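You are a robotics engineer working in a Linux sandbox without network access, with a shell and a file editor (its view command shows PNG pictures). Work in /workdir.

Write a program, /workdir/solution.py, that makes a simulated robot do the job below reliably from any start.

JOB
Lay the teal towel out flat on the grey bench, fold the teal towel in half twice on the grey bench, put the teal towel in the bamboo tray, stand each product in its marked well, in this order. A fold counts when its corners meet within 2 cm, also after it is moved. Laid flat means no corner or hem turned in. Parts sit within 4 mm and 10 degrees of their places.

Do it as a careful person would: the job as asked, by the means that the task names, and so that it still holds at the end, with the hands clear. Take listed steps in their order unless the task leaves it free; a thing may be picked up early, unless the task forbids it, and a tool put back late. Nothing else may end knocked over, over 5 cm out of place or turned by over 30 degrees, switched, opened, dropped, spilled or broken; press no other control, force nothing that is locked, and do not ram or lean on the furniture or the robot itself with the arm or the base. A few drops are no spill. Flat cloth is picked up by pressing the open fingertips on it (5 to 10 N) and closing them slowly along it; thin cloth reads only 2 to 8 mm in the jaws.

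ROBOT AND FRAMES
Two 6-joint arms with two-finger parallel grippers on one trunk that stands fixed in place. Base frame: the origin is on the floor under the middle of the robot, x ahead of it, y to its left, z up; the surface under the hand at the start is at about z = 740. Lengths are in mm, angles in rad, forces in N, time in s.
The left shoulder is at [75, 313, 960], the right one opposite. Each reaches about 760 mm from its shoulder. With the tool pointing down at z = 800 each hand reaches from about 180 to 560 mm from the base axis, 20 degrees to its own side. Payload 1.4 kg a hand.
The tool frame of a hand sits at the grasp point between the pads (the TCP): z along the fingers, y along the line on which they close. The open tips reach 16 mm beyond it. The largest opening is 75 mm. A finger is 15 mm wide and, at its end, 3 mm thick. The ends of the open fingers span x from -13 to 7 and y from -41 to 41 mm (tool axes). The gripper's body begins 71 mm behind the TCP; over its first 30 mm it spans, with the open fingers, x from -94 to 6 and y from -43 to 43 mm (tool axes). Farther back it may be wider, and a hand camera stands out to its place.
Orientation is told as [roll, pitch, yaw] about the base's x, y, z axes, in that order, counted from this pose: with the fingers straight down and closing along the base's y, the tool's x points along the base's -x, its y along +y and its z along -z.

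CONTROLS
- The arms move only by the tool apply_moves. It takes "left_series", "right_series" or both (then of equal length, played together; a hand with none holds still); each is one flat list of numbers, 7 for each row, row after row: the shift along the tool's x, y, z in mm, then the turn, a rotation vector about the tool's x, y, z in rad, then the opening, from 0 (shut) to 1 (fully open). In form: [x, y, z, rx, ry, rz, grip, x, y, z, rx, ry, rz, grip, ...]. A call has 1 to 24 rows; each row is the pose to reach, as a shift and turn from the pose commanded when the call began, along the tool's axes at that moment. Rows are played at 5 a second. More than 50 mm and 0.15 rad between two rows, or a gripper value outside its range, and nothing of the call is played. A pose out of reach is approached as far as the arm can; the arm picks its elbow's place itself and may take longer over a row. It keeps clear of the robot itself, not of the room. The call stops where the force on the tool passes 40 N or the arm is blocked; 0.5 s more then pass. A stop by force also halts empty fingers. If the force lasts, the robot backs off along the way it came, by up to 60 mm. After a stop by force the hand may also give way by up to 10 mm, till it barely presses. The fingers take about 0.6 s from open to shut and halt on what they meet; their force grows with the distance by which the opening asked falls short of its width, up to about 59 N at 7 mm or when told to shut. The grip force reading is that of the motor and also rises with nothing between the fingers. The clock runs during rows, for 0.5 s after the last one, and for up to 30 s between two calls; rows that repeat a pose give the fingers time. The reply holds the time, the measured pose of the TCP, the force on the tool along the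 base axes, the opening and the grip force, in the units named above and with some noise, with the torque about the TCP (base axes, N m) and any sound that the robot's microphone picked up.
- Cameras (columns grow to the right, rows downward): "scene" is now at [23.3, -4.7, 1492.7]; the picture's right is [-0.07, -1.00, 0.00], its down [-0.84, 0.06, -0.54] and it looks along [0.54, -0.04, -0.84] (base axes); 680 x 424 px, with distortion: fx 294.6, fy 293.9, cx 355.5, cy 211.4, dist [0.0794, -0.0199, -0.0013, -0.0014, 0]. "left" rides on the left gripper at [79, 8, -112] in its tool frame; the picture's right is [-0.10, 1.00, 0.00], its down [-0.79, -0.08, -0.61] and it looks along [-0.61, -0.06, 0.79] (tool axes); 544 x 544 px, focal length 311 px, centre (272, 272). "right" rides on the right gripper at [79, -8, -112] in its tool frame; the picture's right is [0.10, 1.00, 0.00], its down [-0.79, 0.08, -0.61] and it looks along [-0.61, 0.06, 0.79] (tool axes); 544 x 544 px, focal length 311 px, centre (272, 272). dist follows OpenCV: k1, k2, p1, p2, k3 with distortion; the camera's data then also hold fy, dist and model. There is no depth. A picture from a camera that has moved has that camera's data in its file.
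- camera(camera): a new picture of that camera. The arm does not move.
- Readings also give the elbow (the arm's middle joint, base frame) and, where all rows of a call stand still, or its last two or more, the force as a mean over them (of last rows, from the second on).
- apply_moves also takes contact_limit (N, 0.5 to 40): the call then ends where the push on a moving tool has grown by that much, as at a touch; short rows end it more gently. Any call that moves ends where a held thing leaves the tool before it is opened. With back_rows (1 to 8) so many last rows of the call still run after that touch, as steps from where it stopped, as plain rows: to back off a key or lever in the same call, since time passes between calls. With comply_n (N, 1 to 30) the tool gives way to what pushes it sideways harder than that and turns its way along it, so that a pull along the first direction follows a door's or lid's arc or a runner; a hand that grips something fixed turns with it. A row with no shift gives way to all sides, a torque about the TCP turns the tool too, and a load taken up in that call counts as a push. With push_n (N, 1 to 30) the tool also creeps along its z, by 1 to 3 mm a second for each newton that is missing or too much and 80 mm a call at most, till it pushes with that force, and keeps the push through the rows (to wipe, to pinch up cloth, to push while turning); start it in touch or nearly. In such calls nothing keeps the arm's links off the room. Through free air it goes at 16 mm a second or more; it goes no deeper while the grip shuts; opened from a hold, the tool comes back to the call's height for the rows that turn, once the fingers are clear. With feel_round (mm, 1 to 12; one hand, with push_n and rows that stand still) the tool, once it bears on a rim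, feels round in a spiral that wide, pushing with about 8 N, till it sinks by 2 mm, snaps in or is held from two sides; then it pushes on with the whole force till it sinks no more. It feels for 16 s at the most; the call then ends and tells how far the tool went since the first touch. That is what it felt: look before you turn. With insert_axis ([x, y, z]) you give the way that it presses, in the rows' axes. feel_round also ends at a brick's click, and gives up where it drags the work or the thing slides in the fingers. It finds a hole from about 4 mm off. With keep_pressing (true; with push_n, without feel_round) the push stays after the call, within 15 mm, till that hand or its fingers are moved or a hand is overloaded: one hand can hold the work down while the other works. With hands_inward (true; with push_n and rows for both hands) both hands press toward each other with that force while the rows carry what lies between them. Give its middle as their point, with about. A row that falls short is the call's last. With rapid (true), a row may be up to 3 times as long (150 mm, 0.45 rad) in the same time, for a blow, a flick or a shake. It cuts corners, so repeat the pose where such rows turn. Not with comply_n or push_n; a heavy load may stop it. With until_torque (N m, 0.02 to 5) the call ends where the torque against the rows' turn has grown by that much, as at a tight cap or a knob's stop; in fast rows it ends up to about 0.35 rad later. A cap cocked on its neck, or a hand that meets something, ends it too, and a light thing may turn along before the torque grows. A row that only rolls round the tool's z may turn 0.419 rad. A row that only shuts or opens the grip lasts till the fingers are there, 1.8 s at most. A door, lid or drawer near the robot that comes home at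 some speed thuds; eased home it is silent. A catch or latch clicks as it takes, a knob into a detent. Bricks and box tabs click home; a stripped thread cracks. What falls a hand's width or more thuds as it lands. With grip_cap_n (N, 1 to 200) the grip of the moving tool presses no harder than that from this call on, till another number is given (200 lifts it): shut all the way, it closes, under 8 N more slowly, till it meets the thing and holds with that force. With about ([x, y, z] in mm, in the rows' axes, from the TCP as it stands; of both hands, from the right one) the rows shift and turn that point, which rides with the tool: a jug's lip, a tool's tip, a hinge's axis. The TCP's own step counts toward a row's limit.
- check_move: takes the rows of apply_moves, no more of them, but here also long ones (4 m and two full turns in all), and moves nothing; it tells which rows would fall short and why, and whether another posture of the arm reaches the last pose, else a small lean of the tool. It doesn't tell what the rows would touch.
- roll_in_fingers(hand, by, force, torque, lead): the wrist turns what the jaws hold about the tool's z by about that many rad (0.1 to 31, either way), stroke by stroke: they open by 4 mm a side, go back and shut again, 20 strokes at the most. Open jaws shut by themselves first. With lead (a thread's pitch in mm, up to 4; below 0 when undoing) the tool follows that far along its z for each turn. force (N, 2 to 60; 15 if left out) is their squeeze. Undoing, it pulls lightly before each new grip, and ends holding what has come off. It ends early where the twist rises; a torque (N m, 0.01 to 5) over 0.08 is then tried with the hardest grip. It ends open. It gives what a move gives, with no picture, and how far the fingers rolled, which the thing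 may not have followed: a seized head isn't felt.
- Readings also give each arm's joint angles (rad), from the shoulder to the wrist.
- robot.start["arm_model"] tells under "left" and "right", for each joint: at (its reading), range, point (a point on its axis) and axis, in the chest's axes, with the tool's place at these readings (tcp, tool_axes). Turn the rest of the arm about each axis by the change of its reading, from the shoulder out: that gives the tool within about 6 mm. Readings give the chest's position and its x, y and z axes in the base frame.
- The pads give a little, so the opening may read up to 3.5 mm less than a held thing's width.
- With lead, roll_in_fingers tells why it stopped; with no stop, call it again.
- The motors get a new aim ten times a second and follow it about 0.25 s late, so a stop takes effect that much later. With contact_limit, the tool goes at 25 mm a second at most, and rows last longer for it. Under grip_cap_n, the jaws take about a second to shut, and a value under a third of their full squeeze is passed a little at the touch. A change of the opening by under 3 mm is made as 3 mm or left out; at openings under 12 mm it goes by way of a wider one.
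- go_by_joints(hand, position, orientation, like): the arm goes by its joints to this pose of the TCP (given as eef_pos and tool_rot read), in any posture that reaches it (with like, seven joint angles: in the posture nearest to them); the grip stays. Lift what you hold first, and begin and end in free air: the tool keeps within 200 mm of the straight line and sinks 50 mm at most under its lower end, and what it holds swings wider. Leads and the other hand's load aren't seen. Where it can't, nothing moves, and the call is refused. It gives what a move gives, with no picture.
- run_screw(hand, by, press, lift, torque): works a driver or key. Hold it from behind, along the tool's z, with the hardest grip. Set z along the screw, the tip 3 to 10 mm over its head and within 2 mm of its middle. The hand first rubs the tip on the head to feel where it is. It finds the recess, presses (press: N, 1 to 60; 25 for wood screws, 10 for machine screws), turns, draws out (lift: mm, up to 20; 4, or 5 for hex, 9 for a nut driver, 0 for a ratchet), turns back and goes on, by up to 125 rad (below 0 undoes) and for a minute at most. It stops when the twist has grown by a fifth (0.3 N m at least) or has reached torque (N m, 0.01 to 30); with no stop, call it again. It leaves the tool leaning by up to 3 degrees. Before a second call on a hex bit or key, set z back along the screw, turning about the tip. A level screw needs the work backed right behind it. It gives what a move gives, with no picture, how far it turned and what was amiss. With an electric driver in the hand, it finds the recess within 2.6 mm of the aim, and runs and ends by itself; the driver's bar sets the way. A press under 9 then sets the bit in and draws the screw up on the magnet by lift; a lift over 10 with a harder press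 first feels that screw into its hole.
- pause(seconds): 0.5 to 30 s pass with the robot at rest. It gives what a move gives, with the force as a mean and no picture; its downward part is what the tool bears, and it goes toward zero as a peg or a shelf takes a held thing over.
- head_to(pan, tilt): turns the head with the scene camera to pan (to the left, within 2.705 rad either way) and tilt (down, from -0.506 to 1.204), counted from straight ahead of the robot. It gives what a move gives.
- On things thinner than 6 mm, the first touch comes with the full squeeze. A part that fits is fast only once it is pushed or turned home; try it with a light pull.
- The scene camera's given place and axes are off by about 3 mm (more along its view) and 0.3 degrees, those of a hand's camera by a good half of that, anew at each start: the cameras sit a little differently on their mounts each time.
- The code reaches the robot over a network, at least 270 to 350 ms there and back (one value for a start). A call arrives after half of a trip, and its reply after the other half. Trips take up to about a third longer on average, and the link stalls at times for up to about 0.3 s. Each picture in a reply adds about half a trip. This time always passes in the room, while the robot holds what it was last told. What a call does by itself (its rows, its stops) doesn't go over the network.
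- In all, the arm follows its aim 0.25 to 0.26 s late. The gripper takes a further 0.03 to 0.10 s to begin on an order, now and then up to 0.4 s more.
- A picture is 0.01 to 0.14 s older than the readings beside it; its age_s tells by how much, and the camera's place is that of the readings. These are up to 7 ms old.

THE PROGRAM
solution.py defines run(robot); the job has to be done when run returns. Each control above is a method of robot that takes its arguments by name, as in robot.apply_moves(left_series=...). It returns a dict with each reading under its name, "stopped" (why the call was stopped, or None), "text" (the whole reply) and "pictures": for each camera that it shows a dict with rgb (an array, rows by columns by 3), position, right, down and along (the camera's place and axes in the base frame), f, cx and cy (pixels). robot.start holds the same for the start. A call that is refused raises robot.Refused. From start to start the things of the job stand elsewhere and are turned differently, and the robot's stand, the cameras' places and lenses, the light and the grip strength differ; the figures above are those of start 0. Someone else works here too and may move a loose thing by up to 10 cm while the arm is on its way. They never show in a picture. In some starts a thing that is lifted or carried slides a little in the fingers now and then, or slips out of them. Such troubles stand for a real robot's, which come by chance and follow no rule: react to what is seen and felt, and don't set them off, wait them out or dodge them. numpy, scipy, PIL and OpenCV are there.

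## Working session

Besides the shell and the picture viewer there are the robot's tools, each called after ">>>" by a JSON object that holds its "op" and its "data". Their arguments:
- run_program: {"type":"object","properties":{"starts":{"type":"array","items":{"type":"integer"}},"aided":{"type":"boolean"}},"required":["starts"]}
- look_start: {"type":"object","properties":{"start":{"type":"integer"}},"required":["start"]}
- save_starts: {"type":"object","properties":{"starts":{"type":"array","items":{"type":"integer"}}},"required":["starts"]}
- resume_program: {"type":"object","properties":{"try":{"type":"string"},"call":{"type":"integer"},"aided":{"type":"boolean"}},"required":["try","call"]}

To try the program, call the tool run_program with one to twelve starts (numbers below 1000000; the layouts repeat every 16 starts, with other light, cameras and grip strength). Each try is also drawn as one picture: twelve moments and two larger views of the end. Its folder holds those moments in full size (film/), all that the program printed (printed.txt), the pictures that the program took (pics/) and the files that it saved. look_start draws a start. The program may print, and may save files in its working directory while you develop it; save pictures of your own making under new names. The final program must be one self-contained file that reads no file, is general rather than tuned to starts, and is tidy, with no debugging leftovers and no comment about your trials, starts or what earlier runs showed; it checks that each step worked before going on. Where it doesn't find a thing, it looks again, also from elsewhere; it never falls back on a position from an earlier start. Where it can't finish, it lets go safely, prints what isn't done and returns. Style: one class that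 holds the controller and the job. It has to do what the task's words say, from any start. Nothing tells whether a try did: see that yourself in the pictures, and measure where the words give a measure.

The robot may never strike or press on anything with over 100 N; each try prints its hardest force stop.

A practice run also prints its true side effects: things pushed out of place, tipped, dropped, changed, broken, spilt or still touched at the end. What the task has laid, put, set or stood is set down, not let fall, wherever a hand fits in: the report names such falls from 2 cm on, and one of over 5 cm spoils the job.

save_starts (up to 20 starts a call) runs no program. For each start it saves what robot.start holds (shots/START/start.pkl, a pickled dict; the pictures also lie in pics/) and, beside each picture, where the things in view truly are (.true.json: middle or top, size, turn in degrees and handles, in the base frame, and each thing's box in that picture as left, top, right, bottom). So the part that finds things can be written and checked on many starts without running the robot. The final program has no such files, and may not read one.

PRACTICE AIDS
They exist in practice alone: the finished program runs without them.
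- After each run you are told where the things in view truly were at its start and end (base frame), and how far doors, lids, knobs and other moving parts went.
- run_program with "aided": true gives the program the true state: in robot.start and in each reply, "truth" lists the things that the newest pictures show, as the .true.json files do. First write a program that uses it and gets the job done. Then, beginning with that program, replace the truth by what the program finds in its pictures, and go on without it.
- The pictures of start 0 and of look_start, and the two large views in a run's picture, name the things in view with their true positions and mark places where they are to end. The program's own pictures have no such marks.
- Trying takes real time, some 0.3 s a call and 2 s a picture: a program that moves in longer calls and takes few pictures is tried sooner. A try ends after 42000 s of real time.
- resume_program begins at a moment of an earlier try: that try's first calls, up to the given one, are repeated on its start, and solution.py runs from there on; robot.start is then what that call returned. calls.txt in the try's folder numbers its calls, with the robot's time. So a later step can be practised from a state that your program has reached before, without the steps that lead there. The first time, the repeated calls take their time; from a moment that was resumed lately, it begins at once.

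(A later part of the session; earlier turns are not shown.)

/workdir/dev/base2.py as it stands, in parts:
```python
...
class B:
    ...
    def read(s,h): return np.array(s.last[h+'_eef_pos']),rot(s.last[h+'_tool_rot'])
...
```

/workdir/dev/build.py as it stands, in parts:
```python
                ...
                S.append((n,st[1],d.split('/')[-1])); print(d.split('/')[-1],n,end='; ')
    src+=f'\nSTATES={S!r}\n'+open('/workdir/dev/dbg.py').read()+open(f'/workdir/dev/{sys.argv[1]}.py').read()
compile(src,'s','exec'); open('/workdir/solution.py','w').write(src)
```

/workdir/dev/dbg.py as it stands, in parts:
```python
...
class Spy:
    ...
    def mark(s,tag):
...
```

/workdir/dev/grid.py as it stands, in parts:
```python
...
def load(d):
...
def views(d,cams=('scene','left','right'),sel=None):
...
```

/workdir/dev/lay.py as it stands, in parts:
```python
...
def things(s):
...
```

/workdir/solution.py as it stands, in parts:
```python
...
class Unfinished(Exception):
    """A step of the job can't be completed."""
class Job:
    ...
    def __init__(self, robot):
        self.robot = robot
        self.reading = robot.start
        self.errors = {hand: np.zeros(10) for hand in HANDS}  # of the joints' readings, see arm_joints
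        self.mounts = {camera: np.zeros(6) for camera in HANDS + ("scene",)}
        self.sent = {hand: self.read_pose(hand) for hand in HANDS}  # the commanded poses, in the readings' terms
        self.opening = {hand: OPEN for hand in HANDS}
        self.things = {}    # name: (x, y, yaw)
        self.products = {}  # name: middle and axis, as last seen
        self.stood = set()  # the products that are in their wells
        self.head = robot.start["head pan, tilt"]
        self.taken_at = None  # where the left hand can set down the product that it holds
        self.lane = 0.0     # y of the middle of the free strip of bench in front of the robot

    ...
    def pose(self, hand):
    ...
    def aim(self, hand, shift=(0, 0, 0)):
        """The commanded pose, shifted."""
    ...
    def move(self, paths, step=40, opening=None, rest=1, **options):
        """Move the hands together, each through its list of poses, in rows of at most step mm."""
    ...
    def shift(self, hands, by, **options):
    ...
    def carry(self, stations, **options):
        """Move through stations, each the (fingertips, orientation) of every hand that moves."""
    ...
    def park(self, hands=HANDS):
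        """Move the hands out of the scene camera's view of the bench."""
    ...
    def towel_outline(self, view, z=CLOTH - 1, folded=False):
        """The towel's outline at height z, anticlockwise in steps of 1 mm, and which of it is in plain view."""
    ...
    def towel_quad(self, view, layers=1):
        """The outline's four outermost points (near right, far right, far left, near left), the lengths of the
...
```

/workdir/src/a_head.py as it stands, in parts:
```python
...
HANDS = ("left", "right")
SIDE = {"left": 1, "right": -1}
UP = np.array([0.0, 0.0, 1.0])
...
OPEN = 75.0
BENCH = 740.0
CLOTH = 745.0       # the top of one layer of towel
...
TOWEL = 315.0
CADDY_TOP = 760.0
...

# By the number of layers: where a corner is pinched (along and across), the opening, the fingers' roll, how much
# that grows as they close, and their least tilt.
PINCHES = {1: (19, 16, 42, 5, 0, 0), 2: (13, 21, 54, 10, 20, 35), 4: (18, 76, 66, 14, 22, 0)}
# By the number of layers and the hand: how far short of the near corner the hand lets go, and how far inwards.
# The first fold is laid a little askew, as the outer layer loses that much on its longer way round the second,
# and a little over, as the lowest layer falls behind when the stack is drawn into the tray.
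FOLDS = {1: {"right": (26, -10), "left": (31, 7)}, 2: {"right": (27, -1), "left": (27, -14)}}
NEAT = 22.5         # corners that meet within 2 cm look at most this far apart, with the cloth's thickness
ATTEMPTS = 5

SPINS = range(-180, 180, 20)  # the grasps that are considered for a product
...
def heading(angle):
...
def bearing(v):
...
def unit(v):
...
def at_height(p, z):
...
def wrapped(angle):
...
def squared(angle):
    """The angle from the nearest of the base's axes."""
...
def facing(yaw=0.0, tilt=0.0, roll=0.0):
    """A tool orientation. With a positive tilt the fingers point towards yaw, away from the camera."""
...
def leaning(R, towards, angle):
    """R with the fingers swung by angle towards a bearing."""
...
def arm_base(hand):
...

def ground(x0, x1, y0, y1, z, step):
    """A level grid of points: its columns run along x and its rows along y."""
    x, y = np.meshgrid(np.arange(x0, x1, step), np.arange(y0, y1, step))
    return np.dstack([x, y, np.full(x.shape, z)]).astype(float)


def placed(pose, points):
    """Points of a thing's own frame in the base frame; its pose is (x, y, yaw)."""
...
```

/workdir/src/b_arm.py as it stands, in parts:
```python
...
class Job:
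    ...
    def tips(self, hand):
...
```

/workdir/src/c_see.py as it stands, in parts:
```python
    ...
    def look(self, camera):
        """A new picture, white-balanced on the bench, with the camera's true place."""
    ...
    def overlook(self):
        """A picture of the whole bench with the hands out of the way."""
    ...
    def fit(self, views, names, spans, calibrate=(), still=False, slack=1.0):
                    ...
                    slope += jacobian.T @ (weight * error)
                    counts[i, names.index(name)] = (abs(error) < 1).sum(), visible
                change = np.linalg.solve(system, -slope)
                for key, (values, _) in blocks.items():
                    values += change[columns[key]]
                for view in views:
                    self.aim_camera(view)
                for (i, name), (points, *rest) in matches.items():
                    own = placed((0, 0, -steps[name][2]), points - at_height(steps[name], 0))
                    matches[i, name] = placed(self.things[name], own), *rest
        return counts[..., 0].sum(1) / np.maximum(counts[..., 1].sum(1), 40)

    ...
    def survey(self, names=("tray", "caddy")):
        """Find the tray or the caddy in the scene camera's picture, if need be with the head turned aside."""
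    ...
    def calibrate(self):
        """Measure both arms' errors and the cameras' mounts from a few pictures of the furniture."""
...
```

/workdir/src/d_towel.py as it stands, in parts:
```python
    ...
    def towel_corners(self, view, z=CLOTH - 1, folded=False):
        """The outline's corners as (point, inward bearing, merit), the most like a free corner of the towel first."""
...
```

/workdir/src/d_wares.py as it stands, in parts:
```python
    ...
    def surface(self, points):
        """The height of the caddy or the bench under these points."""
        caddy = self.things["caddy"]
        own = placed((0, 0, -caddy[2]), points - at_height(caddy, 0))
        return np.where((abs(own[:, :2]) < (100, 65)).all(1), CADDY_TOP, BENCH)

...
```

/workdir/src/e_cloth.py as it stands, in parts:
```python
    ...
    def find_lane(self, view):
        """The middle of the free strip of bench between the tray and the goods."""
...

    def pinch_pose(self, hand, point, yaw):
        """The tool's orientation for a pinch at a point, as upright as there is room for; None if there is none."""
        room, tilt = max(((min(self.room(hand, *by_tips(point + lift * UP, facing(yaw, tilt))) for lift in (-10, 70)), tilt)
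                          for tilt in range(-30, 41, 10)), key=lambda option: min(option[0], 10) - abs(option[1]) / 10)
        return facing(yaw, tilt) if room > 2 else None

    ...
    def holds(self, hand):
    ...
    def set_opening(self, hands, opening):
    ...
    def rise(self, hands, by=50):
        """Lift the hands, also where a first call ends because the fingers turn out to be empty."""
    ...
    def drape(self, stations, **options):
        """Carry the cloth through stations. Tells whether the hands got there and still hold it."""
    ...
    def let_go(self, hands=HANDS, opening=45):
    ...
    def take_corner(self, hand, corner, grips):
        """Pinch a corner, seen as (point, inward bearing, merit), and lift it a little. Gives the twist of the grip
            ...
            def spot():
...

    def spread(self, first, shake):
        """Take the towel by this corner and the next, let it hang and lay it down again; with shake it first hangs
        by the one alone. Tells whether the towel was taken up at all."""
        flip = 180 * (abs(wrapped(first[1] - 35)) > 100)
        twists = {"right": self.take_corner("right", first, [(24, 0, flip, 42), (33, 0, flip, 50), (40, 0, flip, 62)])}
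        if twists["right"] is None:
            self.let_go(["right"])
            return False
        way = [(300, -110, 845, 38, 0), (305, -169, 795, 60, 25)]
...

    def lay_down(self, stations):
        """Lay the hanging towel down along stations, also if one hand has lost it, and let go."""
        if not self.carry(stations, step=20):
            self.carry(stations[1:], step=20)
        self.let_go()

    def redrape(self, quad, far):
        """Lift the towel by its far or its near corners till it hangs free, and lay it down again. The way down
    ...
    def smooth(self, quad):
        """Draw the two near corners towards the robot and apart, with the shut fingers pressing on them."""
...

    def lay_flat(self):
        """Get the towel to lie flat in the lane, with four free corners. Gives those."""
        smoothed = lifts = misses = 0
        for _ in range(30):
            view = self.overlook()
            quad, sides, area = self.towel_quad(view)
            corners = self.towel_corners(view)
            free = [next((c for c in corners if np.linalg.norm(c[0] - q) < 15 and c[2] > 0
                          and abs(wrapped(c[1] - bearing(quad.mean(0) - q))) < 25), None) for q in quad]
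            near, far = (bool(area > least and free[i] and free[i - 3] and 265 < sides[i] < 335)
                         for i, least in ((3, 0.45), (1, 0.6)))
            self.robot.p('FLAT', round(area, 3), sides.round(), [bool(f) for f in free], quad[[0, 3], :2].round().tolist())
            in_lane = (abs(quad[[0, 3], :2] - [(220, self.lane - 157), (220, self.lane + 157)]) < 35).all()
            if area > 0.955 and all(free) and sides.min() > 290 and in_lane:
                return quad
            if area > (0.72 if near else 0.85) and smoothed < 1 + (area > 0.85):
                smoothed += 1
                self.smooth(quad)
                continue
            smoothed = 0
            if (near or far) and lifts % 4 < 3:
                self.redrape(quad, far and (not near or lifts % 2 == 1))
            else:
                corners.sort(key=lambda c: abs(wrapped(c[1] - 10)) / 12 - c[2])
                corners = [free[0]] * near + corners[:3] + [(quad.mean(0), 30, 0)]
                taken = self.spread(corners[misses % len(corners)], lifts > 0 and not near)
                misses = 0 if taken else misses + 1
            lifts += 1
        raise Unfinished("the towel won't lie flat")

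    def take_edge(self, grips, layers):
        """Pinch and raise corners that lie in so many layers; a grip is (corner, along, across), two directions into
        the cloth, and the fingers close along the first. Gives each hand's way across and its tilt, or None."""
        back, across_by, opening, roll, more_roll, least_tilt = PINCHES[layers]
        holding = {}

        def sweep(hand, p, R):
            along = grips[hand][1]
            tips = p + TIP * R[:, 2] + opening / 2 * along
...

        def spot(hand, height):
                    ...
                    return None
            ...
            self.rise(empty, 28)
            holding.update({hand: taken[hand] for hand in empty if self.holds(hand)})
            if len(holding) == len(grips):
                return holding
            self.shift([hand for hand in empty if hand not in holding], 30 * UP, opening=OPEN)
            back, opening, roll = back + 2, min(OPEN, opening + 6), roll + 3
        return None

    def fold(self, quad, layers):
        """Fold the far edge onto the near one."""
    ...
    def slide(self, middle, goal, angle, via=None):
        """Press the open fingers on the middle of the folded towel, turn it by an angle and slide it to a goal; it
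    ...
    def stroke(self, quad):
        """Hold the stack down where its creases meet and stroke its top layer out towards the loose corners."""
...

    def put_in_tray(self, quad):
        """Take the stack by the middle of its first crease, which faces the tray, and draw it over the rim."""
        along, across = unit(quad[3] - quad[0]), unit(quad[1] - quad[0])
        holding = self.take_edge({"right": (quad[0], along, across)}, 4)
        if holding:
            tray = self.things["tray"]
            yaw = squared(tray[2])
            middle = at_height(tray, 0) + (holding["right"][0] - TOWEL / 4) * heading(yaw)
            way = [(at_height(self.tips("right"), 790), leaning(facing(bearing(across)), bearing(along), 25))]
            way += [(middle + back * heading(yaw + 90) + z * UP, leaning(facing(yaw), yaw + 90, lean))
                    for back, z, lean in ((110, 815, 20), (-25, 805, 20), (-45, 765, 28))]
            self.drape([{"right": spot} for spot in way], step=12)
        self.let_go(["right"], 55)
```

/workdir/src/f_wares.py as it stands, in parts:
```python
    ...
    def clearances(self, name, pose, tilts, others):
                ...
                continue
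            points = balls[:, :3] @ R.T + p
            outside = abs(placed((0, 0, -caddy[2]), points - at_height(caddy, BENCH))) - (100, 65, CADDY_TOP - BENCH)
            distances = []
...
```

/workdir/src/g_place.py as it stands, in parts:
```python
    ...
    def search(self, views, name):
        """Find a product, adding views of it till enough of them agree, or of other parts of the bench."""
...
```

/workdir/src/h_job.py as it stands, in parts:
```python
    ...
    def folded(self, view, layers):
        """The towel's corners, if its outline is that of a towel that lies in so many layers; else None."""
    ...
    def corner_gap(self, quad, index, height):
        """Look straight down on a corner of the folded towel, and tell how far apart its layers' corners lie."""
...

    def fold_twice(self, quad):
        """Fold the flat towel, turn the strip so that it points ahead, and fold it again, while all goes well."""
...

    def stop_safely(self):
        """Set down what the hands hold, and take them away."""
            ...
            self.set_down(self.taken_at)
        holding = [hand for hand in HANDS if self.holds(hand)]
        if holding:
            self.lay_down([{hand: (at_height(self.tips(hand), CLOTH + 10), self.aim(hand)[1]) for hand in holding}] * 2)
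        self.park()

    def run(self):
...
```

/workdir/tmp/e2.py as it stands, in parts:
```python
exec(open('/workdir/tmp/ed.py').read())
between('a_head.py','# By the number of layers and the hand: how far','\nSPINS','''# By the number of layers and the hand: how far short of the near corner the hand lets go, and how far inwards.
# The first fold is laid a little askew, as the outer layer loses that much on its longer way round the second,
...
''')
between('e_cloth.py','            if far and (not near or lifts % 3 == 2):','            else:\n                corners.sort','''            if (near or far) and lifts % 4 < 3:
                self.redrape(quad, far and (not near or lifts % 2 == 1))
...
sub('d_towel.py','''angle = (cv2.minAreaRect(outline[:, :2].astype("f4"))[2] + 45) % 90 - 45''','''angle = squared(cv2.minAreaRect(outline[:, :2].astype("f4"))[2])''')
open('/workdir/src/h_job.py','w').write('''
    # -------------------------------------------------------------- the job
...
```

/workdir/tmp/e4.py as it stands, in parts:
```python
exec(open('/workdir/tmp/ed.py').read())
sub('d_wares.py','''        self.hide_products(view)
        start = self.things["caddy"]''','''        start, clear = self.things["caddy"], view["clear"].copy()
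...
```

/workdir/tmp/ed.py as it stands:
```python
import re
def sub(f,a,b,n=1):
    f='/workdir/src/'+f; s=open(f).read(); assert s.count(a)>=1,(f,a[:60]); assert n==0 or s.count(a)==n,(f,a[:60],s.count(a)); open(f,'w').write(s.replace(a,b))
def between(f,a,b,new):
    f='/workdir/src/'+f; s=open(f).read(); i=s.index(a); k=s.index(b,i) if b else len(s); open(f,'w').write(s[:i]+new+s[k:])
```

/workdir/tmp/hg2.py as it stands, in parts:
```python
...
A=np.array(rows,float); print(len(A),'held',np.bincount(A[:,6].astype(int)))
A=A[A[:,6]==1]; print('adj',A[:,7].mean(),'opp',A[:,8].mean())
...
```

```bash
cd /workdir; python3 tmp/hg2.py; python3 - <<'E'
import numpy as np,pickle
R=pickle.load(open('/workdir/tmp/hg069.pkl','rb')); A=np.load('/workdir/tmp/hgA.npy')
S=A[:,6]-.3*abs(abs(A[:,5])-44)-.6*np.maximum(0,abs(A[:,4]-245)-15)
rows=[]
for n,r in enumerate(R):
    m=np.flatnonzero(A[:,0]==n)
    if not len(m): continue
    i=m[S[m].argmax()]; rows.append(r['par']+[r['nheld'],S[i],A[i,2],A[i,5]])
X=np.array(rows)
print('two held: pass',(X[X[:,6]>1,7]>11).sum(),(X[:,6]>1).sum(),'gaps',np.unique(X[X[:,6]>1,4]),'| one',np.unique(X[X[:,6]==1,4]))
X=X[X[:,6]==1]; ok=(X[:,7]>11)&(X[:,8]>0)
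for t in (0,45,-45,180):
    print(t,[(a,int(ok[m].sum()),int(m.sum())) for a in range(-55,135,38) for m in [(X[:,0]==t)&(X[:,1]>=a)&(X[:,1]<a+38)]])
for name,col in (('tilt',2),('kind',3),('n',5)):
    print(name,{int(v):(int(ok[X[:,col]==v].sum()),int((X[:,col]==v).sum())) for v in np.unique(X[:,col])})
print(np.c_[X[ok][:,[0,1,3,7,9]]].round().astype(int).tolist())
E
```

```text
243 held [  7 202  34]
adj 0.29207920792079206 opp 0.3118811881188119
twist {-45: (15, 47), 0: (13, 56), 45: (1, 20), 180: (30, 79)}
tilt {-20: (20, 67), 0: (21, 61), 25: (18, 74)}
kind {0: (15, 52), 1: (16, 67), 2: (28, 83)}
n {0: (9, 27), 1: (11, 28), 2: (6, 29), 3: (11, 30), 4: (8, 30), 5: (9, 29), 6: (5, 29)}
0 [(-55, 3, 12), (-17, 2, 8), (21, 3, 10), (59, 4, 13), (97, 1, 13)]
45 [(-55, 1, 8), (-17, 0, 1), (21, 0, 3), (59, 0, 4), (97, 0, 4)]
-45 [(-55, 3, 7), (-17, 3, 7), (21, 1, 11), (59, 2, 11), (97, 6, 11)]
180 [(-55, 4, 10), (-17, 7, 14), (21, 10, 17), (59, 4, 18), (97, 5, 20)]
 128/-45/5.4:....... 128/0/3.8:....... 128/180/3.8:....... 129/180/1.9:.1..11. 129/180/5.1:.1..... 129/180/3.3:..1.... 130/-45/3.1:.11..1. 130/0/5.0:..11... 130/0/4.7:1.....1 131/45/4.7:XXXXXXX 131/45/3.4:...1... 131/180/5.0:1...... 132/0/4.6:XXXXXXX 132/180/4.4:1.1..1. 132/45/7.4:X...... 133/0/4.3:1...... 133/45/3.4:XXXXXXX 133/-45/2.6:1...... 134/-45/3.5:...1111 134/-45/4.4:11.1. 134/0/3.7:11.1..1 136/180/2.7:.1.111. 136/0/2.3:1...1.. 136/180/2.9:.1...1. 137/-45/2.2:.1111.. 137/-45/4.1:....... 139/-45/2.8:XXXXXXX 139/0/2.8:.1.1... 139/180/3.9:1111111 140/180/3.5:XXX1111 140/180/4.2:.1..... 140/0/4.5:....... 142/45/6.2:XXXXXXX 142/180/3.5:XX.111. 142/45/3.5:.......
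two held: pass 18 34 gaps [2.5 2.8 3.1 3.2 3.4 3.5 3.7 4.  4.1 4.3 4.4 4.5 4.6 4.7 5.1 6.2 7.4] | one [1.9 2.1 2.2 2.3 2.6 2.7 2.8 2.9 3.1 3.2 3.3 3.4 3.5 3.7 3.8 3.9 4.  4.1
 4.2 4.3 4.4 4.5 4.7 4.8 4.9 5.  5.1 5.4]
0 [(-55, 3, 12), (-17, 2, 8), (21, 2, 10), (59, 2, 12), (97, 1, 13)]
45 [(-55, 0, 8), (-17, 0, 1), (21, 0, 3), (59, 0, 4), (97, 0, 4)]
-45 [(-55, 1, 7), (-17, 1, 7), (21, 1, 11), (59, 1, 11), (97, 2, 11)]
180 [(-55, 1, 10), (-17, 4, 14), (21, 6, 17), (59, 1, 18), (97, 3, 20)]
tilt {-20: (12, 66), 0: (10, 61), 25: (9, 74)}
kind {0: (7, 52), 1: (11, 67), 2: (13, 82)}
n {0: (5, 27), 1: (2, 27), 2: (6, 29), 3: (6, 30), 4: (5, 30), 5: (4, 29), 6: (3, 29)}
[[180, 32, 1, 26, 30], [180, 107, 2, 15, 46], [180, 49, 1, 15, 29], [180, 122, 1, 21, 51], [-45, 7, 0, 16, 41], [0, -1, 2, 25, 48], [0, 30, 2, 14, 50], [0, 134, 2, 26, -43], [180, 29, 1, 29, 34], [180, 50, 1, 28, 32], [0, 10, 1, 18, 48], [-45, 49, 1, 12, 73], [-45, -54, 2, 21, -38], [-45, 81, 1, 24, 52], [0, 50, 0, 29, 51], [0, 60, 2, 26, 50], [180, 74, 2, 28, -39], [180, 10, 2, 13, -43], [180, -6, 2, 22, -42], [0, -48, 2, 31, -43], [0, -41, 1, 11, 39], [180, 47, 1, 14, 41], [-45, 125, 1, 17, 20], [-45, 115, 0, 12, 21], [0, 70, 2, 25, -46], [0, -45, 2, 16, 44], [180, -38, 0, 18, -46], [180, 5, 0, 22, -40], [180, 47, 0, 14, -40], [180, 131, 0, 18, 43], [180, 18, 2, 15, -46]]
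```

```bash
cd /workdir; for d in runs/069*; do echo -n "${d:14}: "; cat $d/printed.txt | tr '\n' ' ' | tr '|' '\n' | grep -E '^(top|rs|fs|fd|rh) ' | tr '\n' '|' ; echo; done; cat runs/069_start139/calls.txt | tail -3; ls runs/069_start139
```

```text
128: 
129: top 15.4 [[2,-10],[5,-11],[-1,-10]]|rh 10.0 [[11,-19],[9,-21],[13,-23]]|rs 3.3 [[0,0],[0,-1],[-2,-2]]|fd 8.8 [[-1,0],[-14,5],[-17,4]]|fs 6.8 [[0,1],[-1,0],[-2,0]]|
130: fd 8.4 [[1,0],[1,-1],[-6,0]]|fs 7.4 [[1,0],[2,1],[4,0]]|top 13.9 [[0,-1],[9,-13],[9,-19]]|rh 15.5 [[20,-23],[20,-18],[21,-16]]|rs 7.4 [[-6,-8],[-8,-9],[-5,-7]]|
131: rs 0 [[0,0],[0,-1],[0,-1]]|fd 17.1 [[0,0],[0,0],[-4,0]]|fs 7.4 [[0,-1],[0,-1],[-4,-1]]|top 14.9 [[-2,-2],[1,-12],[-7,-8]]|rh 13.9 [[1,0],[1,-1],[3,6]]|
132: fs 7.1 [[0,-1],[-1,-1],[-13,2]]|top 14.7 [[-3,-2],[-1,-2],[-9,3]]|rh 13.8 [[1,0],[5,-3],[14,0]]|rs 4.6 [[1,1],[6,-6],[5,-22]]|fd 8.1 [[-2,0],[-1,1],[-1,0]]|
133: fd 9.9 [[0,0],[-13,4],[0,2]]|fs 6.2 [[0,0],[2,1],[-1,1]]|top 12.8 [[25,-56],[20,-34],[26,-43]]|
134: fd 8.8 [[0,0],[-1,0],[-5,-1]]|fs 7.0 [[1,0],[0,1],[-3,2]]|top 13.2 [[15,-16],[18,-13],[16,-12]]|rh 13.9 [[10,-8],[8,-2],[5,4]]|rs 4.2 [[2,1],[6,-10],[8,-11]]|
136: fs 7.8 [[-1,0],[2,-1],[-3,-2]]|top 16.7 [[8,-19],[7,-22],[-3,-12]]|rh 16.1 [[-1,-3],[-1,-1],[-10,4]]|rs 7.0 [[-2,-1],[0,-22],[9,-21]]|fd 0 [[0,0],[0,0],[0,0]]|
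137: 
139: rh 9.2 [[1,0],[1,-1],[-6,2]]|rs 9.5 [[-1,0],[1,-4],[-1,-3]]|fd 8.4 [[-3,-1],[-4,-3],[-10,-5]]|fs 7.3 [[0,0],[0,0],[0,-1]]|top 15.4 [[0,-11],[4,-27],[-6,-21]]|
140: fd 8.8 [[0,0],[0,0],[-7,-3]]|fs 8.0 [[0,0],[0,0],[-2,0]]|top 15.0 [[1,-9],[8,-19],[-2,-7]]|rh 8.0 [[-1,-2],[0,0],[3,-4]]|rs 4.2 [[1,1],[4,-10],[8,-6]]|
142: top 15.6 [[1,-11],[-1,2],[-5,4]]|rh 9.0 [[14,-19],[20,-24],[13,-16]]|rs 3.5 [[0,-2],[-2,-9],[1,-12]]|fd 9.0 [[-2,1],[-11,-2],[-12,-5]]|fs 7.0 [[-1,-1],[0,-1],[-2,-1]]|
278 678.7 s apply_moves
279 684.3 s apply_moves
280 685.9 s apply_moves
calls.txt
film
film.png
log.pkl
out.txt
pics
printed.txt
solution.py
states.pkl
```

```bash
cd /workdir; cat > tmp/sp.py <<'E'
import glob,re,sys
for pre in sys.argv[1:]:
  for d in sorted(glob.glob(f'/workdir/runs/{pre}*')):
    L=open(d+'/out.txt').read().split('\n'); s=''; seen=False
    for l in L:
        if 'spread' in l or 'take_corner' in l: seen=True
        if not seen: continue
        if l.startswith('FLAT'): s+=' =>'+l.split()[1]; break
        if l.startswith('HANG') or 'MARK hangs' in l: s+=' =>x'; break
        m=re.match(r'(\d+) ([\d.]+) (\S+) ([lr]) tips.*gap ([\d.]+)',l)
        if m and re.search('rise/take_corner|drape|carry/spread|carry/lay_down',m[3]) and float(m[5])<20: s+=f' {m[4]}{m[3].split("/")[1][0]}{m[5]}'
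        if '>>' in l: s+=' !'+l[9:40]
    print(d[-12:],s[:200])
E
python3 tmp/sp.py 066 067 068 069
```

```text
/066_start68 
067_start100  rr3.7 rd3.3 lr3.7 ls3.7 rs3.3 ll3.7 rl3.3 =>0.914
067_start101  rr4.4 rd4.4 lr3.6 ls3.6 rs4.2 ll3.6 rl4.2 =>0.902
067_start102  rr5.3 rd4.9 lr3.8 ls3.4 rs4.9 ll3.4 rl4.9 =>0.785
067_start103  rr3.9 rd3.5 lr2.8 ls2.6 rs3.4 ll2.6 rl3.4 =>0.811
067_start104  rr4.0 rd3.5 lr3.5 ls3.5 rs3.5 ll3.5 rl3.5 =>0.899
067_start105  rr4.0 rd3.4 lr3.1 ls0.0 rs3.4 !'stopped in row 10 (left hand): ll0.0 rl3.4 =>0.426
067_start109  rr4.6 rd4.6 lr5.0 ls5.0 rs4.4 ll4.9 rl4.3 =>0.908
067_start111  rr3.8 rd3.2 lr3.6 ls3.6 rs3.2 ll3.6 rl3.2 =>0.919
/067_start96  rr3.6 rd3.2 lr4.6 ls4.0 rs3.2 ll4.0 rl3.2 =>0.945
/067_start97  rr3.9 rd3.5 lr3.7 ls3.6 rs3.4 ll3.6 rl3.2 =>0.863
/067_start98  rr4.9 rd4.7 lr8.6 ls8.6 rs4.4 ll8.6 rl4.4 =>0.968
/067_start99  rr5.0 rd4.5 lr4.8 ls4.5 rs4.5 ll4.5 rl4.2 =>0.938
068_start112  rr4.0 rd3.6 lr3.6 ls3.4 rs3.4 ll3.2 rl3.2 =>0.798
068_start113  rr4.6 rd4.6 lr2.6 ls0.0 rs4.3 !'stopped in row 10 (left hand): ll0.0 rl4.3 =>0.328
068_start114  rr3.7 rd3.4 lr3.4 ls3.1 rs3.1 ll3.1 rl3.1 =>0.958
068_start115  rr3.8 rd3.2 lr3.5 ls2.9 rs3.2 ll2.9 rl3.2 =>0.959
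068_start116  rr3.9 rd3.3 lr4.5 ls4.2 rs3.3 ll4.2 rl3.0 =>0.923
068_start117  rr4.8 rd4.4 lr2.7 ls2.7 rs4.4 ll2.7 rl4.4 =>0.94
068_start118  rr3.8 rd3.4 !'stopped in row 8 (left hand):  lr0.0 !'stopped in row 3 (left hand):  lr0.0 lr3.7 ls3.5 rs3.4 ll3.5 rl3.2 =>0.941
068_start119  rr4.0 rd3.6 lr0.0 !'stopped in row 3 (left hand):  lr0.0 lr3.8 ls3.8 rs3.4 ll3.8 rl3.4 =>0.909
068_start120  rr5.1 rd4.6 lr3.7 ls3.7 rs4.6 ll3.7 rl4.6 =>0.944
068_start123  rr4.7 rd4.7 lr0.0 !'stopped in row 3 (left hand):  lr0.0 lr3.5 ls2.3 rs4.7 ll2.3 rl4.3 =>0.957
068_start124  rr4.2 rd4.0 lr4.0 ls3.7 rs3.7 ll3.7 rl3.7 =>0.923
068_start125  rr4.7 rd4.5 lr3.2 ls3.2 rs4.4 ll3.2 rl4.3 =>0.969
069_start128  rr4.5 rd4.2 lr4.8 ls4.8 rs4.2 ll4.8 rl4.2 =>0.902
069_start129  rr5.0 rd5.0 lr3.1 ls3.0 rs4.8 ll3.0 rl4.6 =>0.824
069_start130  rr4.7 rd4.3 !'stopped in row 6 (left hand):  !'stopped in row 5 (left hand):  lr4.3 ls4.3 rs4.3 ll4.3 rl4.0 =>0.971
069_start131  rr4.9 rd4.5 lr3.2 ls3.2 rs4.3 ll3.2 rl4.1 =>0.954
069_start132  rr4.1 rd3.9 lr3.5 ls3.2 rs3.9 ll3.2 rl3.9 =>0.901
069_start133  rr3.8 rd3.5 !'stopped in row 8 (left hand):  !'stopped in row 12 (left hand): lr0.0 lr5.0 ls5.0 rs3.4 ll5.0 rl2.6 =>0.866
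069_start134  rr4.8 rd4.4 lr2.9 ls2.6 rs4.4 ll2.6 rl4.4 =>0.821
069_start136  rr3.8 rd3.4 !'stopped in row 8 (left hand):  lr3.8 ls3.6 rs3.4 ll3.8 rl3.2 =>0.904
069_start137  rr3.8 rd3.4 lr2.9 ls0.0 rs3.4 !'stopped in row 6 (left hand):  ll0.0 rl3.4 =>x
069_start139  rr3.6 rd3.4 lr2.5 ls2.5 rs3.4 ll2.5 rl3.1 =>0.756
069_start140  rr4.2 rd3.8 lr5.2 ls5.2 rs3.5 ll5.2 rl3.5 =>0.932
069_start142  rr3.9 rd3.5 lr2.7 ls2.7 rs3.5 ll2.7 rl3.1 =>0.818
```

```bash
cd /workdir; cp -r src src_bak_69; cat > tmp/te.py <<'E'
import glob,re,sys
for pre in sys.argv[1:]:
  for d in sorted(glob.glob(f'/workdir/runs/{pre}*')):
    s=''
    for l in open(d+'/out.txt'):
        if l.startswith('TW'): s+=' T'+l.split()[1] if not s.endswith('T'+l.split()[1]) else ''
        m=re.match(r'(\d+) ([\d.]+) (\S+) ([lr]) tips.*gap ([\d.]+)',l)
        if m and 'rise/take_edge' in m[3]: s+=f' {m[4]}{m[5]}'
    print(d[-12:],s[:100])
E
python3 tmp/te.py 067 068 069; cat > tmp/hg5.py <<'E'
import sys
exec(open('/workdir/dev/grid.py').read().split("if __name__")[0])
for pre in sys.argv[1:]:
  for d in sorted(glob.glob(f'/workdir/runs/{pre}*')):
    j,V=views(d,('scene',),lambda i,w:w[1:2]==['spread'] and i<45)
    for v in V[:1]:
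        j.reading=v['reading']; j.errors,j.mounts,j.things,j.products=pickle.loads(v['state']); o=[]
        for c in j.towel_corners(v):
            hem=j.tips('right')-c[0]; L=np.hypot(*hem[:2]); tw=wrapped(c[1]-bearing(hem))
            o.append((round(c[2]-.3*abs(abs(tw)-44)-.6*max(0,abs(L-245)-15)),round(L),round(tw),round(c[2])))
        print(d[-3:],sorted(o)[::-1][:2])
E
python3 tmp/hg5.py 068 069
```

```text
067_start100  l4.1 r4.8 T2 l4.8 r4.8 T2 T4
067_start101  l5.2 r4.9 T2 l4.2 r5.5 T2 T4
067_start102  l4.2 r4.2 l4.2 r4.6 T2 l4.9 r4.9 T2 T4 l0.0 r2.7 l0.0 l0.0
067_start103  l4.0 r4.0 l4.2 r4.2 T2 l4.3 r7.6 T2 T4 r9.9 T4 l4.2 r4.0 l4.2 r4.3
067_start104  l4.0 r4.0 T2 l4.0 r7.5 T2 T4 l4.2 r4.2
067_start105 
067_start109  l4.0 r4.4 T2 l3.8 r6.6 T2 T4 l6.1 r3.8 l3.4 r3.8 T2 T4
067_start111  l4.8 r5.2 T2 l2.4 r5.6 T2 T4
/067_start96  l4.9 r4.0 T2 T4 l3.6 r4.8 T2 T4 l0.2 r0.0 l0.2 r0.0 l2.7 r12.0 l4.9 r2.9
/067_start97  l4.1 r6.3 l4.0 r4.7 T2 T4 l2.1 r4.0
/067_start98  l3.9 r3.9 T2 l4.7 r3.9 T2 T4 r8.6 T4 l0.0 r0.0 l0.0 r0.0 l0.0 r0.0
/067_start99  l4.5 r4.0 T2 l4.2 r5.5 T2 T4
068_start112  l4.0 r3.6 l5.0 r5.0 T2 l6.2 r6.8 T2 T4 r17.4
068_start113 
068_start114  l4.1 r5.1 T2 l5.4 r6.5 T2 T4 r10.2
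068_start115  l3.8 r4.8 T2 T4
068_start116  l4.8 r5.1 l3.9 r3.9 T2 l6.9 r6.3 T2 T4 r20.7
068_start117  l4.8 r4.9 T2 l6.1 r4.4 T2 T4 r10.6
068_start118  l5.1 r0.0 l5.1 r0.0 r0.0 r4.2 T2 T4
068_start119  l4.2 r5.0 T2 l8.2 r12.0 T2 T4 r8.0
068_start120  l3.9 r3.9 T2 l4.6 r6.7 T2 T4 r9.7
068_start123  l3.5 r3.9 T2 T4
068_start124  l4.2 r3.7 T2 l2.6 r6.4 T2 T4
068_start125  l3.8 r5.1 T2 l6.9 r6.9 T2 T4
069_start128  l4.8 r4.5 T2 T4
069_start129  l3.4 r5.0 l4.0 r4.0 T2 l6.8 r5.7 T2 T4 r15.4 r10.0 r3.3 r8.8 r6.8
069_start130  l4.7 r3.7 T2 l4.0 r4.7 T2 T4 r8.4 r7.4 r13.9 r15.5 r7.4
069_start131  l3.2 r5.0 T2 l6.3 r4.3 T2 T4 r0.0 r0.0 r0.0 r0.0 r17.1 r7.4 r14.9 r13.9
069_start132  l3.9 r3.9 T2 l7.1 r6.2 T2 T4 r0.7 r7.1 r14.7 r13.8 r4.6 r8.1
069_start133  l0.0 r4.2 l0.0 r4.2 l0.0 l0.0 l3.8 r5.0 T2 l5.4 r3.8 T2 T4 r9.9 r6.2 r12.8
069_start134  l4.0 r5.1 l4.8 r4.8 T2 l4.0 r5.1 T2 T4 r8.8 r7.0 r13.2 r13.9 r4.2
069_start136  l4.8 r4.0 T2 l4.0 r4.9 T2 T4 r7.8 r16.7 r16.1 r7.0
069_start137 
069_start139  l4.2 r3.9 l5.0 r4.2 T2 l3.9 r6.4 T2 T4 r9.2 r9.5 r8.4 r7.3 r15.4
069_start140  l4.2 r3.8 T2 l6.6 r12.9 T2 T4 r8.8 r8.0 r15.0 r8.0 r4.2
069_start142  l3.9 r5.1 l3.9 r5.1 T2 l7.0 r4.7 T2 T4 r15.6 r9.0 r3.5 r9.0 r7.0
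112 [(11, 276, 45, 21), (-13, 250, -62, -7)]
113 [(10, 274, 48, 20), (-14, 308, -56, 18)]
114 [(11, 271, 49, 20), (-12, 297, -63, 16)]
115 [(20, 270, 46, 27), (0, 249, -66, 7)]
116 [(9, 274, 48, 19), (-17, 257, -65, -11)]
117 [(20, 267, 47, 25), (-18, 324, -52, 23)]
118 [(8, 277, 49, 20), (-23, 323, -53, 17)]
119 [(15, 276, 48, 25), (-22, 324, -51, 18)]
120 [(9, 281, 47, 23), (-23, 322, -57, 18)]
123 [(12, 272, 46, 20), (3, 253, -55, 7)]
124 [(17, 267, 47, 22), (-9, 296, -61, 17)]
125 [(3, 277, 49, 14), (-10, 300, -58, 18)]
128 [(15, 282, 44, 29), (-19, 256, -66, -13)]
129 [(5, 278, 48, 17), (-17, 307, -57, 15)]
130 [(20, 273, 48, 29), (-9, 298, -60, 18)]
131 [(19, 270, 49, 26), (-1, 261, -49, 1)]
132 [(11, 271, 46, 18), (-15, 253, -66, -9)]
133 [(11, 273, 49, 20), (-25, 326, -51, 17)]
134 [(10, 274, 49, 20), (-21, 320, -55, 19)]
136 [(6, 276, 46, 16), (-14, 255, -62, -8)]
137 [(15, 273, 46, 23), (-9, 255, -62, -3)]
139 [(15, 275, 45, 25), (-3, 254, -58, 1)]
140 [(15, 274, 48, 25), (-8, 292, -61, 16)]
142 [(19, 272, 47, 27), (-9, 249, -59, -5)]
```

```bash
cd /workdir; cat > tmp/e70.py <<'E'
exec(open('/workdir/tmp/ed.py').read())
between('a_head.py','# By the number of layers: where a corner','SPINS = ','''# By the number of layers: where a corner is pinched (along and across), the opening, the fingers' roll, how much
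# that grows as they close, their least tilt, and the least gap that shows all the layers to be in the jaws.
PINCHES = {1: (19, 16, 42, 5, 0, 0, 0), 2: (13, 21, 54, 10, 20, 35, 3.2), 4: (6, 76, 48, 18, 20, 0, 5.3)}
# By the number of layers and the hand: how far short of the near corner the hand lets go, and how far inwards.
# The first fold is laid a little askew, as the outer layer loses that much on its longer way round the second.
FOLDS = {1: {"right": (26, -10), "left": (31, 7)}, 2: {"right": (27, -1), "left": (27, -14)}}
NEAT = 22.5         # corners that meet within 2 cm look at most this far apart, with the cloth's thickness
ATTEMPTS = 8

''')
sub('a_head.py','''        self.lane = 0.0 ''','''        self.trails = 0     # how often the towel has been trailed over the bench
        self.lane = 0.0 ''')
sub('a_head.py','''def ground(x0''','''def relative(pose, points):
    """Points of the base frame in a thing's own frame."""
    return placed((0, 0, -pose[2]), points - at_height(pose, 0))


def ground(x0''')
sub('c_see.py','own = placed((0, 0, -steps[name][2]), points - at_height(steps[name], 0))\n                    matches[i, name] = placed(self.things[name], own), *rest','matches[i, name] = placed(self.things[name], relative(steps[name], points)), *rest')
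sub('d_wares.py','''        caddy = self.things["caddy"]
        own = placed((0, 0, -caddy[2]), points - at_height(caddy, 0))
''','''        own = relative(self.things["caddy"], points)
''')
sub('f_wares.py','''        caddy = self.things["caddy"]
''','')
sub('f_wares.py','abs(placed((0, 0, -caddy[2]), points - at_height(caddy, BENCH))) - (100, 65, CADDY_TOP - BENCH)','abs(relative(self.things["caddy"], points - BENCH * UP)) - (100, 65, CADDY_TOP - BENCH)')
sub('e_cloth.py','''    def pinch_pose(self''','''    def free_spot(self, point):
        """Whether the fingers can pinch at a point and keep clear of the tray's rim, the caddy and the goods."""
        tray, caddy = (abs(relative(self.things[name], point)[:2]) for name in ("tray", "caddy"))
        return abs(tray.max() - 120) > 32 and (caddy - (100, 65)).max() > 32 and point[1] < self.lane + 165

    def pinch_pose(self''')
between('e_cloth.py','    def spread(self','    def lay_down(','''    def trail(self):
        """Draw the towel out over the lane by the right hand, so that it fans out from there. Except for the first
        time it hangs from the hand before, each time turned and let down differently. Tells if it is still held."""
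        lane = self.lane * heading(90)
        way = [(lane + (300, -110, 845), facing(38)), (lane + (305, -169, 795), facing(60, 25))]
        if self.trails:
            down = [(480, -25, 940, 25), (420, -130, 835, 10)] if self.trails % 3 else [(400, 45, 940, 20), (305, -30, 835, 5)]
            way = [(at_height(self.tips("right"), 940), self.aim("right")[1])]
            for *place, lean in (450, 10, 1040, 40), (505, 65, 1130, 50), (500, 60, 1050, 42), *down, (300, -150, 775, 0):
                R = facing(self.trails * 37 % 90 - 20)
                way.append((lane + place, leaning(R, bearing(lane + place - arm_base("right")), lean)))
        self.trails += 1
        return self.drape([{"right": spot} for spot in way], step=30)

    def next_corner(self, corners, least):
        """Of these corners the one that looks most like the other end of a hem that leads to the right hand, if it
        scores enough."""
        def score(corner):
            hem = (self.tips("right") - corner[0])[:2]
            return (corner[2] - 0.3 * abs(abs(wrapped(corner[1] - bearing(hem))) - 44)
                    - 0.6 * max(0, abs(np.linalg.norm(hem) - 245) - 15))

        return max((corner for corner in corners if score(corner) > least), key=score, default=None)

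    def pinchable(self, view):
        """The towel's corners that lie clear of other things."""
        return [corner for corner in self.towel_corners(view) if self.free_spot(corner[0] + 26 * heading(corner[1]))]

    def spread(self, first):
        """Take the towel by this corner, trail it till the next corner lies free, and hang it out by the two. Tells
        whether the towel was taken up at all."""
        flip = 180 * (abs(wrapped(first[1] - 35)) > 100)
        grips = [(17, 0, flip, 36), (24, 0, flip, 42), (33, 0, flip, 50), (40, 0, flip, 62)]
        twists = {"right": self.take_corner("right", first, grips[not self.trails:])}
        self.robot.held(first)
        for tries in range(9 * self.holds("right")):
            if not self.trail():
                break
            corners = self.pinchable(self.look("scene"))
            second = self.next_corner(corners, 15 - tries / 2 if self.trails > 1 else 0)
            self.robot.hung(second)
            if second:
                flip = 180 * (abs(wrapped(second[1] + 35)) > 100)
                grips = [(30, 12, 45, 44), (30, 12, 45, 48), (33, 0, 0, 54)] if not flip else [(26, 0, 180, 44)] * 2
                twists["left"] = self.take_corner("left", second, grips)
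                self.robot.held(second)
                if twists["left"] is not None and self.hang_out(twists):
                    return True
                self.park(["left"])
            elif any(merit > 22 for _, _, merit in corners) and tries >= 4 * (first[2] > 10 and self.gap("right") < 6):
                break
        self.lay_down([{hand: (np.array([300, self.lane + 115 * SIDE[hand], 752]), self.aim(hand)[1])
                        for hand in HANDS if self.holds(hand)}])
        return twists["right"] is not None

    def hang_out(self, twists):
        """Lift the towel by the two corners that the hands hold, and lay it down flat. Tells whether the grips held."""
        half = np.clip(np.linalg.norm(self.tips("left") - self.tips("right")) / 2 - 3, 105, 130)

        def hem(x, z, reach):
            return {hand: (np.array([x, self.lane + half * SIDE[hand], z]),
                           leaning(leaning(facing((twists[hand] % 180 * 0.9 - 52) * SIDE[hand]), -90 * SIDE[hand], 17),
                                   0, reach)) for hand in HANDS}

        self.carry([hem(330, 880, 10), hem(450, 1025, 25), hem(530, 1045, 38)], step=30)
        if self.holds("right") and not self.holds("left"):
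            return False
        self.lay_down([hem(440, 890, 20), hem(325, 778, 5), hem(275, 757, -5), hem(250, 753, -12), hem(250, 741, -12)])
        return True

''')
sub('e_cloth.py','''        if not self.carry(stations, step=20):
            self.carry(stations[1:], step=20)
''','''        if stations[0] and not self.carry(stations, step=20):
            self.carry(stations[len(stations) > 1:], step=20)
''')
between('e_cloth.py','    def lay_flat(','    def take_edge(','''    def towel_middle(self, view):
        """The point deepest inside the towel's outline where it can be pinched."""
        outline = self.towel_outline(view)[0]
        spots = ((outline[::40] + outline[::40, None]) / 2).reshape(-1, 3)
        return max(spots, key=lambda spot: cv2.pointPolygonTest(outline[:, :2].astype("f4"), tuple(spot[:2]), True)
                   - 99 * (not self.free_spot(spot)))

    def lay_flat(self):
        """Get the towel to lie flat in the lane, with four free corners. Gives those."""
        smoothed = misses = 0
        lifts = 3  # how often it was lifted by an edge since it was last spread
        for _ in range(40):
            view = self.overlook()
            quad, sides, area = self.towel_quad(view)
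            corners = self.towel_corners(view)
            free = [next((c for c in corners if np.linalg.norm(c[0] - q) < 15 and c[2] > 0
                          and abs(wrapped(c[1] - bearing(quad.mean(0) - q))) < 25), None) for q in quad]
            near, far = (bool(area > least and free[i] and free[i - 3] and 265 < sides[i] < 335)
                         for i, least in ((3, 0.55), (1, 0.6)))
            self.robot.p('FLAT', round(area, 3), sides.round(), [bool(f) for f in free], quad[[0, 3], :2].round().tolist())
            in_lane = (abs(quad[[0, 3], :2] - [(220, self.lane - 157), (220, self.lane + 157)]) < 35).all()
            if area > 0.955 and all(free) and sides.min() > 290 and in_lane:
                return quad
            if area > (0.72 if near else 0.85) and smoothed < 1 + (area > 0.85):
                smoothed += 1
                self.smooth(quad)
                continue
            smoothed = 0
            if (near or far) and lifts < 3:
                self.redrape(quad, far and (not near or lifts % 2 == 0))
                lifts += 1
            else:
                corners = sorted(self.pinchable(view), key=lambda c: abs(wrapped(c[1] - 10)) / (12 + 9 * self.trails) - c[2])
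                corners = corners[:3] + [(self.towel_middle(view), 30, 0)]
                misses = 0 if self.spread(corners[misses % len(corners)]) else misses + 1
                lifts = 0
        raise Unfinished("the towel won't lie flat")

''')
sub('e_cloth.py','back, across_by, opening, roll, more_roll, least_tilt = PINCHES[layers]','back, across_by, opening, roll, more_roll, least_tilt, least_gap = PINCHES[layers]')
sub('e_cloth.py','''for hand in empty if self.holds(hand)})
            if len(holding) == len(grips):
                return holding
            self.shift([hand for hand in empty if hand not in holding], 30 * UP, opening=OPEN)
''','''for hand in empty if self.holds(hand) and self.gap(hand) > least_gap})
            if len(holding) == len(grips):
                return holding
            empty = [hand for hand in empty if hand not in holding]
            for hand in filter(self.holds, empty):  # too few layers: lay them back
                self.move({hand: [(poses[hand][0] + 4 * UP, poses[hand][1])]}, step=10)
                self.set_opening([hand], opening)
                self.rise([hand], 28)
            self.shift(empty, 30 * UP, opening=OPEN)
''')
between('e_cloth.py','    def put_in_tray(',None,'''    def put_in_tray(self, quad):
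        """Take the stack by the middle of its second crease, which faces the tray, and draw it over the rim."""
        along, across = unit(quad[3] - quad[0]), unit(quad[1] - quad[0])
        holding = self.take_edge({"right": (quad[0], along, across)}, 4)
        if holding:
            tray = self.things["tray"]
            yaw = squared(tray[2])
            middle = at_height(tray, 0) + (holding["right"][0] - TOWEL / 4) * heading(yaw)
            way = [(at_height(self.tips("right"), 790), leaning(facing(bearing(across)), bearing(along), 25))]
            way += [(middle + back * heading(yaw + 90) + z * UP, leaning(facing(yaw), yaw + 90, lean))
                    for back, z, lean in ((110, 820, 20), (-35, 805, 20), (-62, 768, 25))]
            self.drape([{"right": spot} for spot in way], step=12)
        self.let_go(["right"], 55)
''')
between('h_job.py','    def fold_twice(','    def stop_safely(','''    def fold_twice(self, quad, limit):
        """Fold the flat towel, turn the strip so that it points ahead, and fold it again, while all goes well."""
        self.fold(quad, 1)
        strip = self.folded(self.overlook(), 2)
        if strip is None or any(self.corner_gap(strip, index, BENCH + 11) > limit for index in (3, 0)):
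            return
        goal = np.array([354, self.lane - 55, strip[0, 2]])
        for tries in range(5):
            ahead = strip[1] + strip[2] - strip[0] - strip[3]
            crosswise = np.linalg.norm(ahead) < 1.5 * TOWEL
            angle = -bearing(ahead) - 90 * crosswise
            if abs(angle) > 8 + 3 * tries or np.linalg.norm(strip.mean(0) - goal) > 20 + 3 * tries:
                self.slide(strip.mean(0) + UP, goal, angle, goal + (5, 68, 0) if crosswise else None)
            else:
                self.fold(strip, 2)
            strip = self.folded(self.overlook(), 2)
            if strip is None:
                return

    def tidy(self):
        """Stroke the twice folded towel if its loose corners need it. Gives how far apart they lie."""
        for enough in (18, NEAT, np.inf):
            stack = self.folded(self.overlook(), 4)
            gap = np.inf if stack is None else self.corner_gap(stack, 3, BENCH + 17)
            if not enough < gap < 45:
                return gap
            self.stroke(stack)

    def stow(self):
        """Turn the stack's second crease to the tray, and put the stack in. Gives how far apart its corners lie
        there, infinitely far if it didn't get there."""
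        loose = 135  # the bearing of the loose corners from the stack's middle
        slides = 0
        for _ in range(7):
            stack = self.folded(self.survey(["tray"]), 4)
            if stack is None:
                break
            stack = np.roll(stack, 2 - (stack @ heading(loose)).argmax(), 0)
            middle, (x, y, yaw) = at_height(stack.mean(0), BENCH + 17), self.things["tray"]
            if abs(relative(self.things["tray"], stack)[:, :2]).max() < 122:
                return self.corner_gap(stack, 2, BENCH + 22)
            if abs(middle[1] - self.lane) > 130:
                break
            goal = np.array([np.clip(x - (self.lane - y) * np.tan(np.radians(squared(yaw))), 330, 430), self.lane, middle[2]])
            loose = 45 + 0.7 * squared(yaw)
            angle = wrapped(loose - 45 - bearing(stack[1] + stack[2] - stack[0] - stack[3]))
            if abs(angle) > 10 + 3 * slides or np.linalg.norm(middle - goal) > 25 + 6 * slides:
                slides += 1
                self.slide(middle, goal, angle)
            else:
                self.put_in_tray(stack)
        return np.inf

    def do_towel(self):
        """Lay the towel flat, fold it twice and put it in the tray; where that goes wrong, open it and begin anew.
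        Tells whether its corners meet."""
        for limit in [NEAT] * (ATTEMPTS - 2) + [2 * NEAT] * 2:
            self.lane = self.find_lane(self.survey(["tray"]))
            self.fold_twice(self.lay_flat(), limit + 1)
            gap = self.stow() if self.tidy() <= limit + 1 else np.inf
            if gap <= limit:
                return gap <= NEAT
            self.robot.again()
        raise Unfinished("the towel isn't folded and in the tray")

''')
sub('h_job.py','''        holding = [hand for hand in HANDS if self.holds(hand)]
        if holding:
            self.lay_down([{hand: (at_height(self.tips(hand), CLOTH + 10), self.aim(hand)[1]) for hand in holding}] * 2)
        self.park()
''','''        self.lay_down([{hand: (at_height(self.tips(hand), CLOTH + 10), self.aim(hand)[1])
                        for hand in HANDS if self.holds(hand)}])
''')
E
python3 tmp/e70.py && cat > dev/hooks.py <<'E'
ORD={}
def fmt(x): return str(np.round(x).astype(int).tolist()).replace(' ','')
def towel_hooks(j,s,limit):
    def corners(): return np.array(s.truth['teal towel']['own_corners'])
    def tw(layers,q,L,a): s.p('TW',layers,q.round().tolist(),L.round(),round(a,3),corners().tolist()); ORD['q']=q; s.mark('tw%d'%s.n)
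    def gap(i,h,g):
        c=corners(); s.p('PEEK',{11:'f1',17:'f2',22:'tray'}[int(h-BENCH)],'right',s.n,g)
        if h==BENCH+11:
            if i==3:
                r=np.argsort(c[:,1]); R=sorted(r[:2],key=lambda i:c[i,2]); Lf=sorted(r[2:],key=lambda i:c[i,2]); ORD['o']=[R[0],R[1],Lf[1],Lf[0]]
                A,B,C,D=c[ORD['o']]; u=unit(at_height(A+B-C-D,0)); F=np.array([u,np.cross(u,UP)]).T
                print('f1',fmt([(B-A)@F,(C-D)@F*[-1,1]]),end='')
            print(' m%.0f'%g,end='' if i==3 else '|')
        else:
            A,B,C,D=c[ORD.get('o',[0,1,2,3])]; q=ORD['q']; q=np.roll(q,3-np.linalg.norm(q-c.mean(0),axis=1).argmin(),0); yaw=bearing(q[1]+q[2]-q[0]-q[3]); F=np.array([-heading(yaw),heading(yaw+90)]).T
            x=fmt(np.array([B-A,C-A,D-A])@F); d=np.linalg.norm(c[:,None,:2]-c[:,:2],axis=-1).max()
            print('TRAY'+fmt(relative(j.things['tray']*[1,1,0]+[0,0,squared(j.things['tray'][2])],q.mean(0))[:2]) if h==BENCH+22 else '',x,'%.0f m%.0f'%(d,g),end='|')
    def again():
        print('AGAIN',int(j.reading['clock']),end=' '); s.mark('again%d'%s.n)
    def held(c):
        h='left' if j.holds('left') or j.pose('left')[0][2]<880 else 'right'
        s.p('HOLD',h,s.n,round(c[2]),j.gap(h)); ORD['new']=h
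        print('%s%d/%.0f'%(h[0].upper(),c[2],j.gap(h)),end='')
    def hung(c):
        T=corners(); d=np.linalg.norm(T-j.tips('right'),axis=1); k=d.argmin(); s.p('HANG',s.n,d.round(),c)
        if ORD.pop('new',0)=='right': print('n%d'%(d<60).sum(),end='')
        if c is None: print('.',end='')
        else:
            e=np.linalg.norm(T[:,:2]-c[0][:2],axis=1); print('+' if e.min()<18 and (e.argmin()-k)%2 else '-',end='')
    s.__dict__.update(tw=tw,gap=gap,again=again,held=held,hung=hung)
    p=s.p
    def guard(*a):
        p(*a)
        if a[0]=='FLAT':
            print(' %d'%(100*a[1]),end=' ')
            if j.reading['clock']>limit: raise RuntimeError('long')
    s.p=guard
E
cat > dev/x22.py <<'E'
def main(j,s):
    towel_hooks(j,s,720)
    j.calibrate(); s.mark('cal'); print(j.do_towel(),int(j.reading['clock']),end=' '); s.mark('stowed')
    if j.reading['clock']<600:
        j.lane=j.find_lane(j.survey(['tray'])); j.lay_flat(); print('FLAT',int(j.reading['clock']))
E
sed -i "s#open('/workdir/dev/dbg.py').read()+#open('/workdir/dev/dbg.py').read()+open('/workdir/dev/hooks.py').read()+#" dev/build.py; python3 dev/build.py x22 && python3 -c "
import ast,builtins
src=open('/workdir/solution.py').read(); ns={}; exec(src,ns); print('ok')"; awk 'length>120{print FILENAME": "FNR}' src/*.py
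```

```text
src/c_see.py: 90
src/e_cloth.py: 15
src/e_cloth.py: 185
src/e_cloth.py: 280
src/f_wares.py: 42
src/f_wares.py: 54Traceback (most recent call last):
  File "/workdir/tmp/e70.py", line 12, in <module>
    sub('a_head.py','''        self.lane = 0.0 ''','''        self.trails = 0     # how often the towel has been trailed over the bench
    ~~~^^^^^^^^^^^^^^^^^^^^^^^^^^^^^^^^^^^^^^^^^^^^^^^^^^^^^^^^^^^^^^^^^^^^^^^^^^^^^^^^^^^^^^^^^^^^^^^^^^^^^^^^^^^^^^^^^^^^^^^^^^^^^^^^
            self.lane = 0.0 ''')
            ^^^^^^^^^^^^^^^^^^^^
  File "<string>", line 3, in sub
AssertionError: ('/workdir/src/a_head.py', '        self.lane = 0.0 ')
Traceback (most recent call last):
  File "/workdir/dev/build.py", line 14, in <module>
    src+=f'\nSTATES={S!r}\n'+open('/workdir/dev/dbg.py').read()+open('/workdir/dev/hooks.py').read()+open(f'/workdir/dev/{sys.argv[1]}.py').read()
                                                                ~~~~^^^^^^^^^^^^^^^^^^^^^^^^^
FileNotFoundError: [Errno 2] No such file or directory: '/workdir/dev/hooks.py'
```

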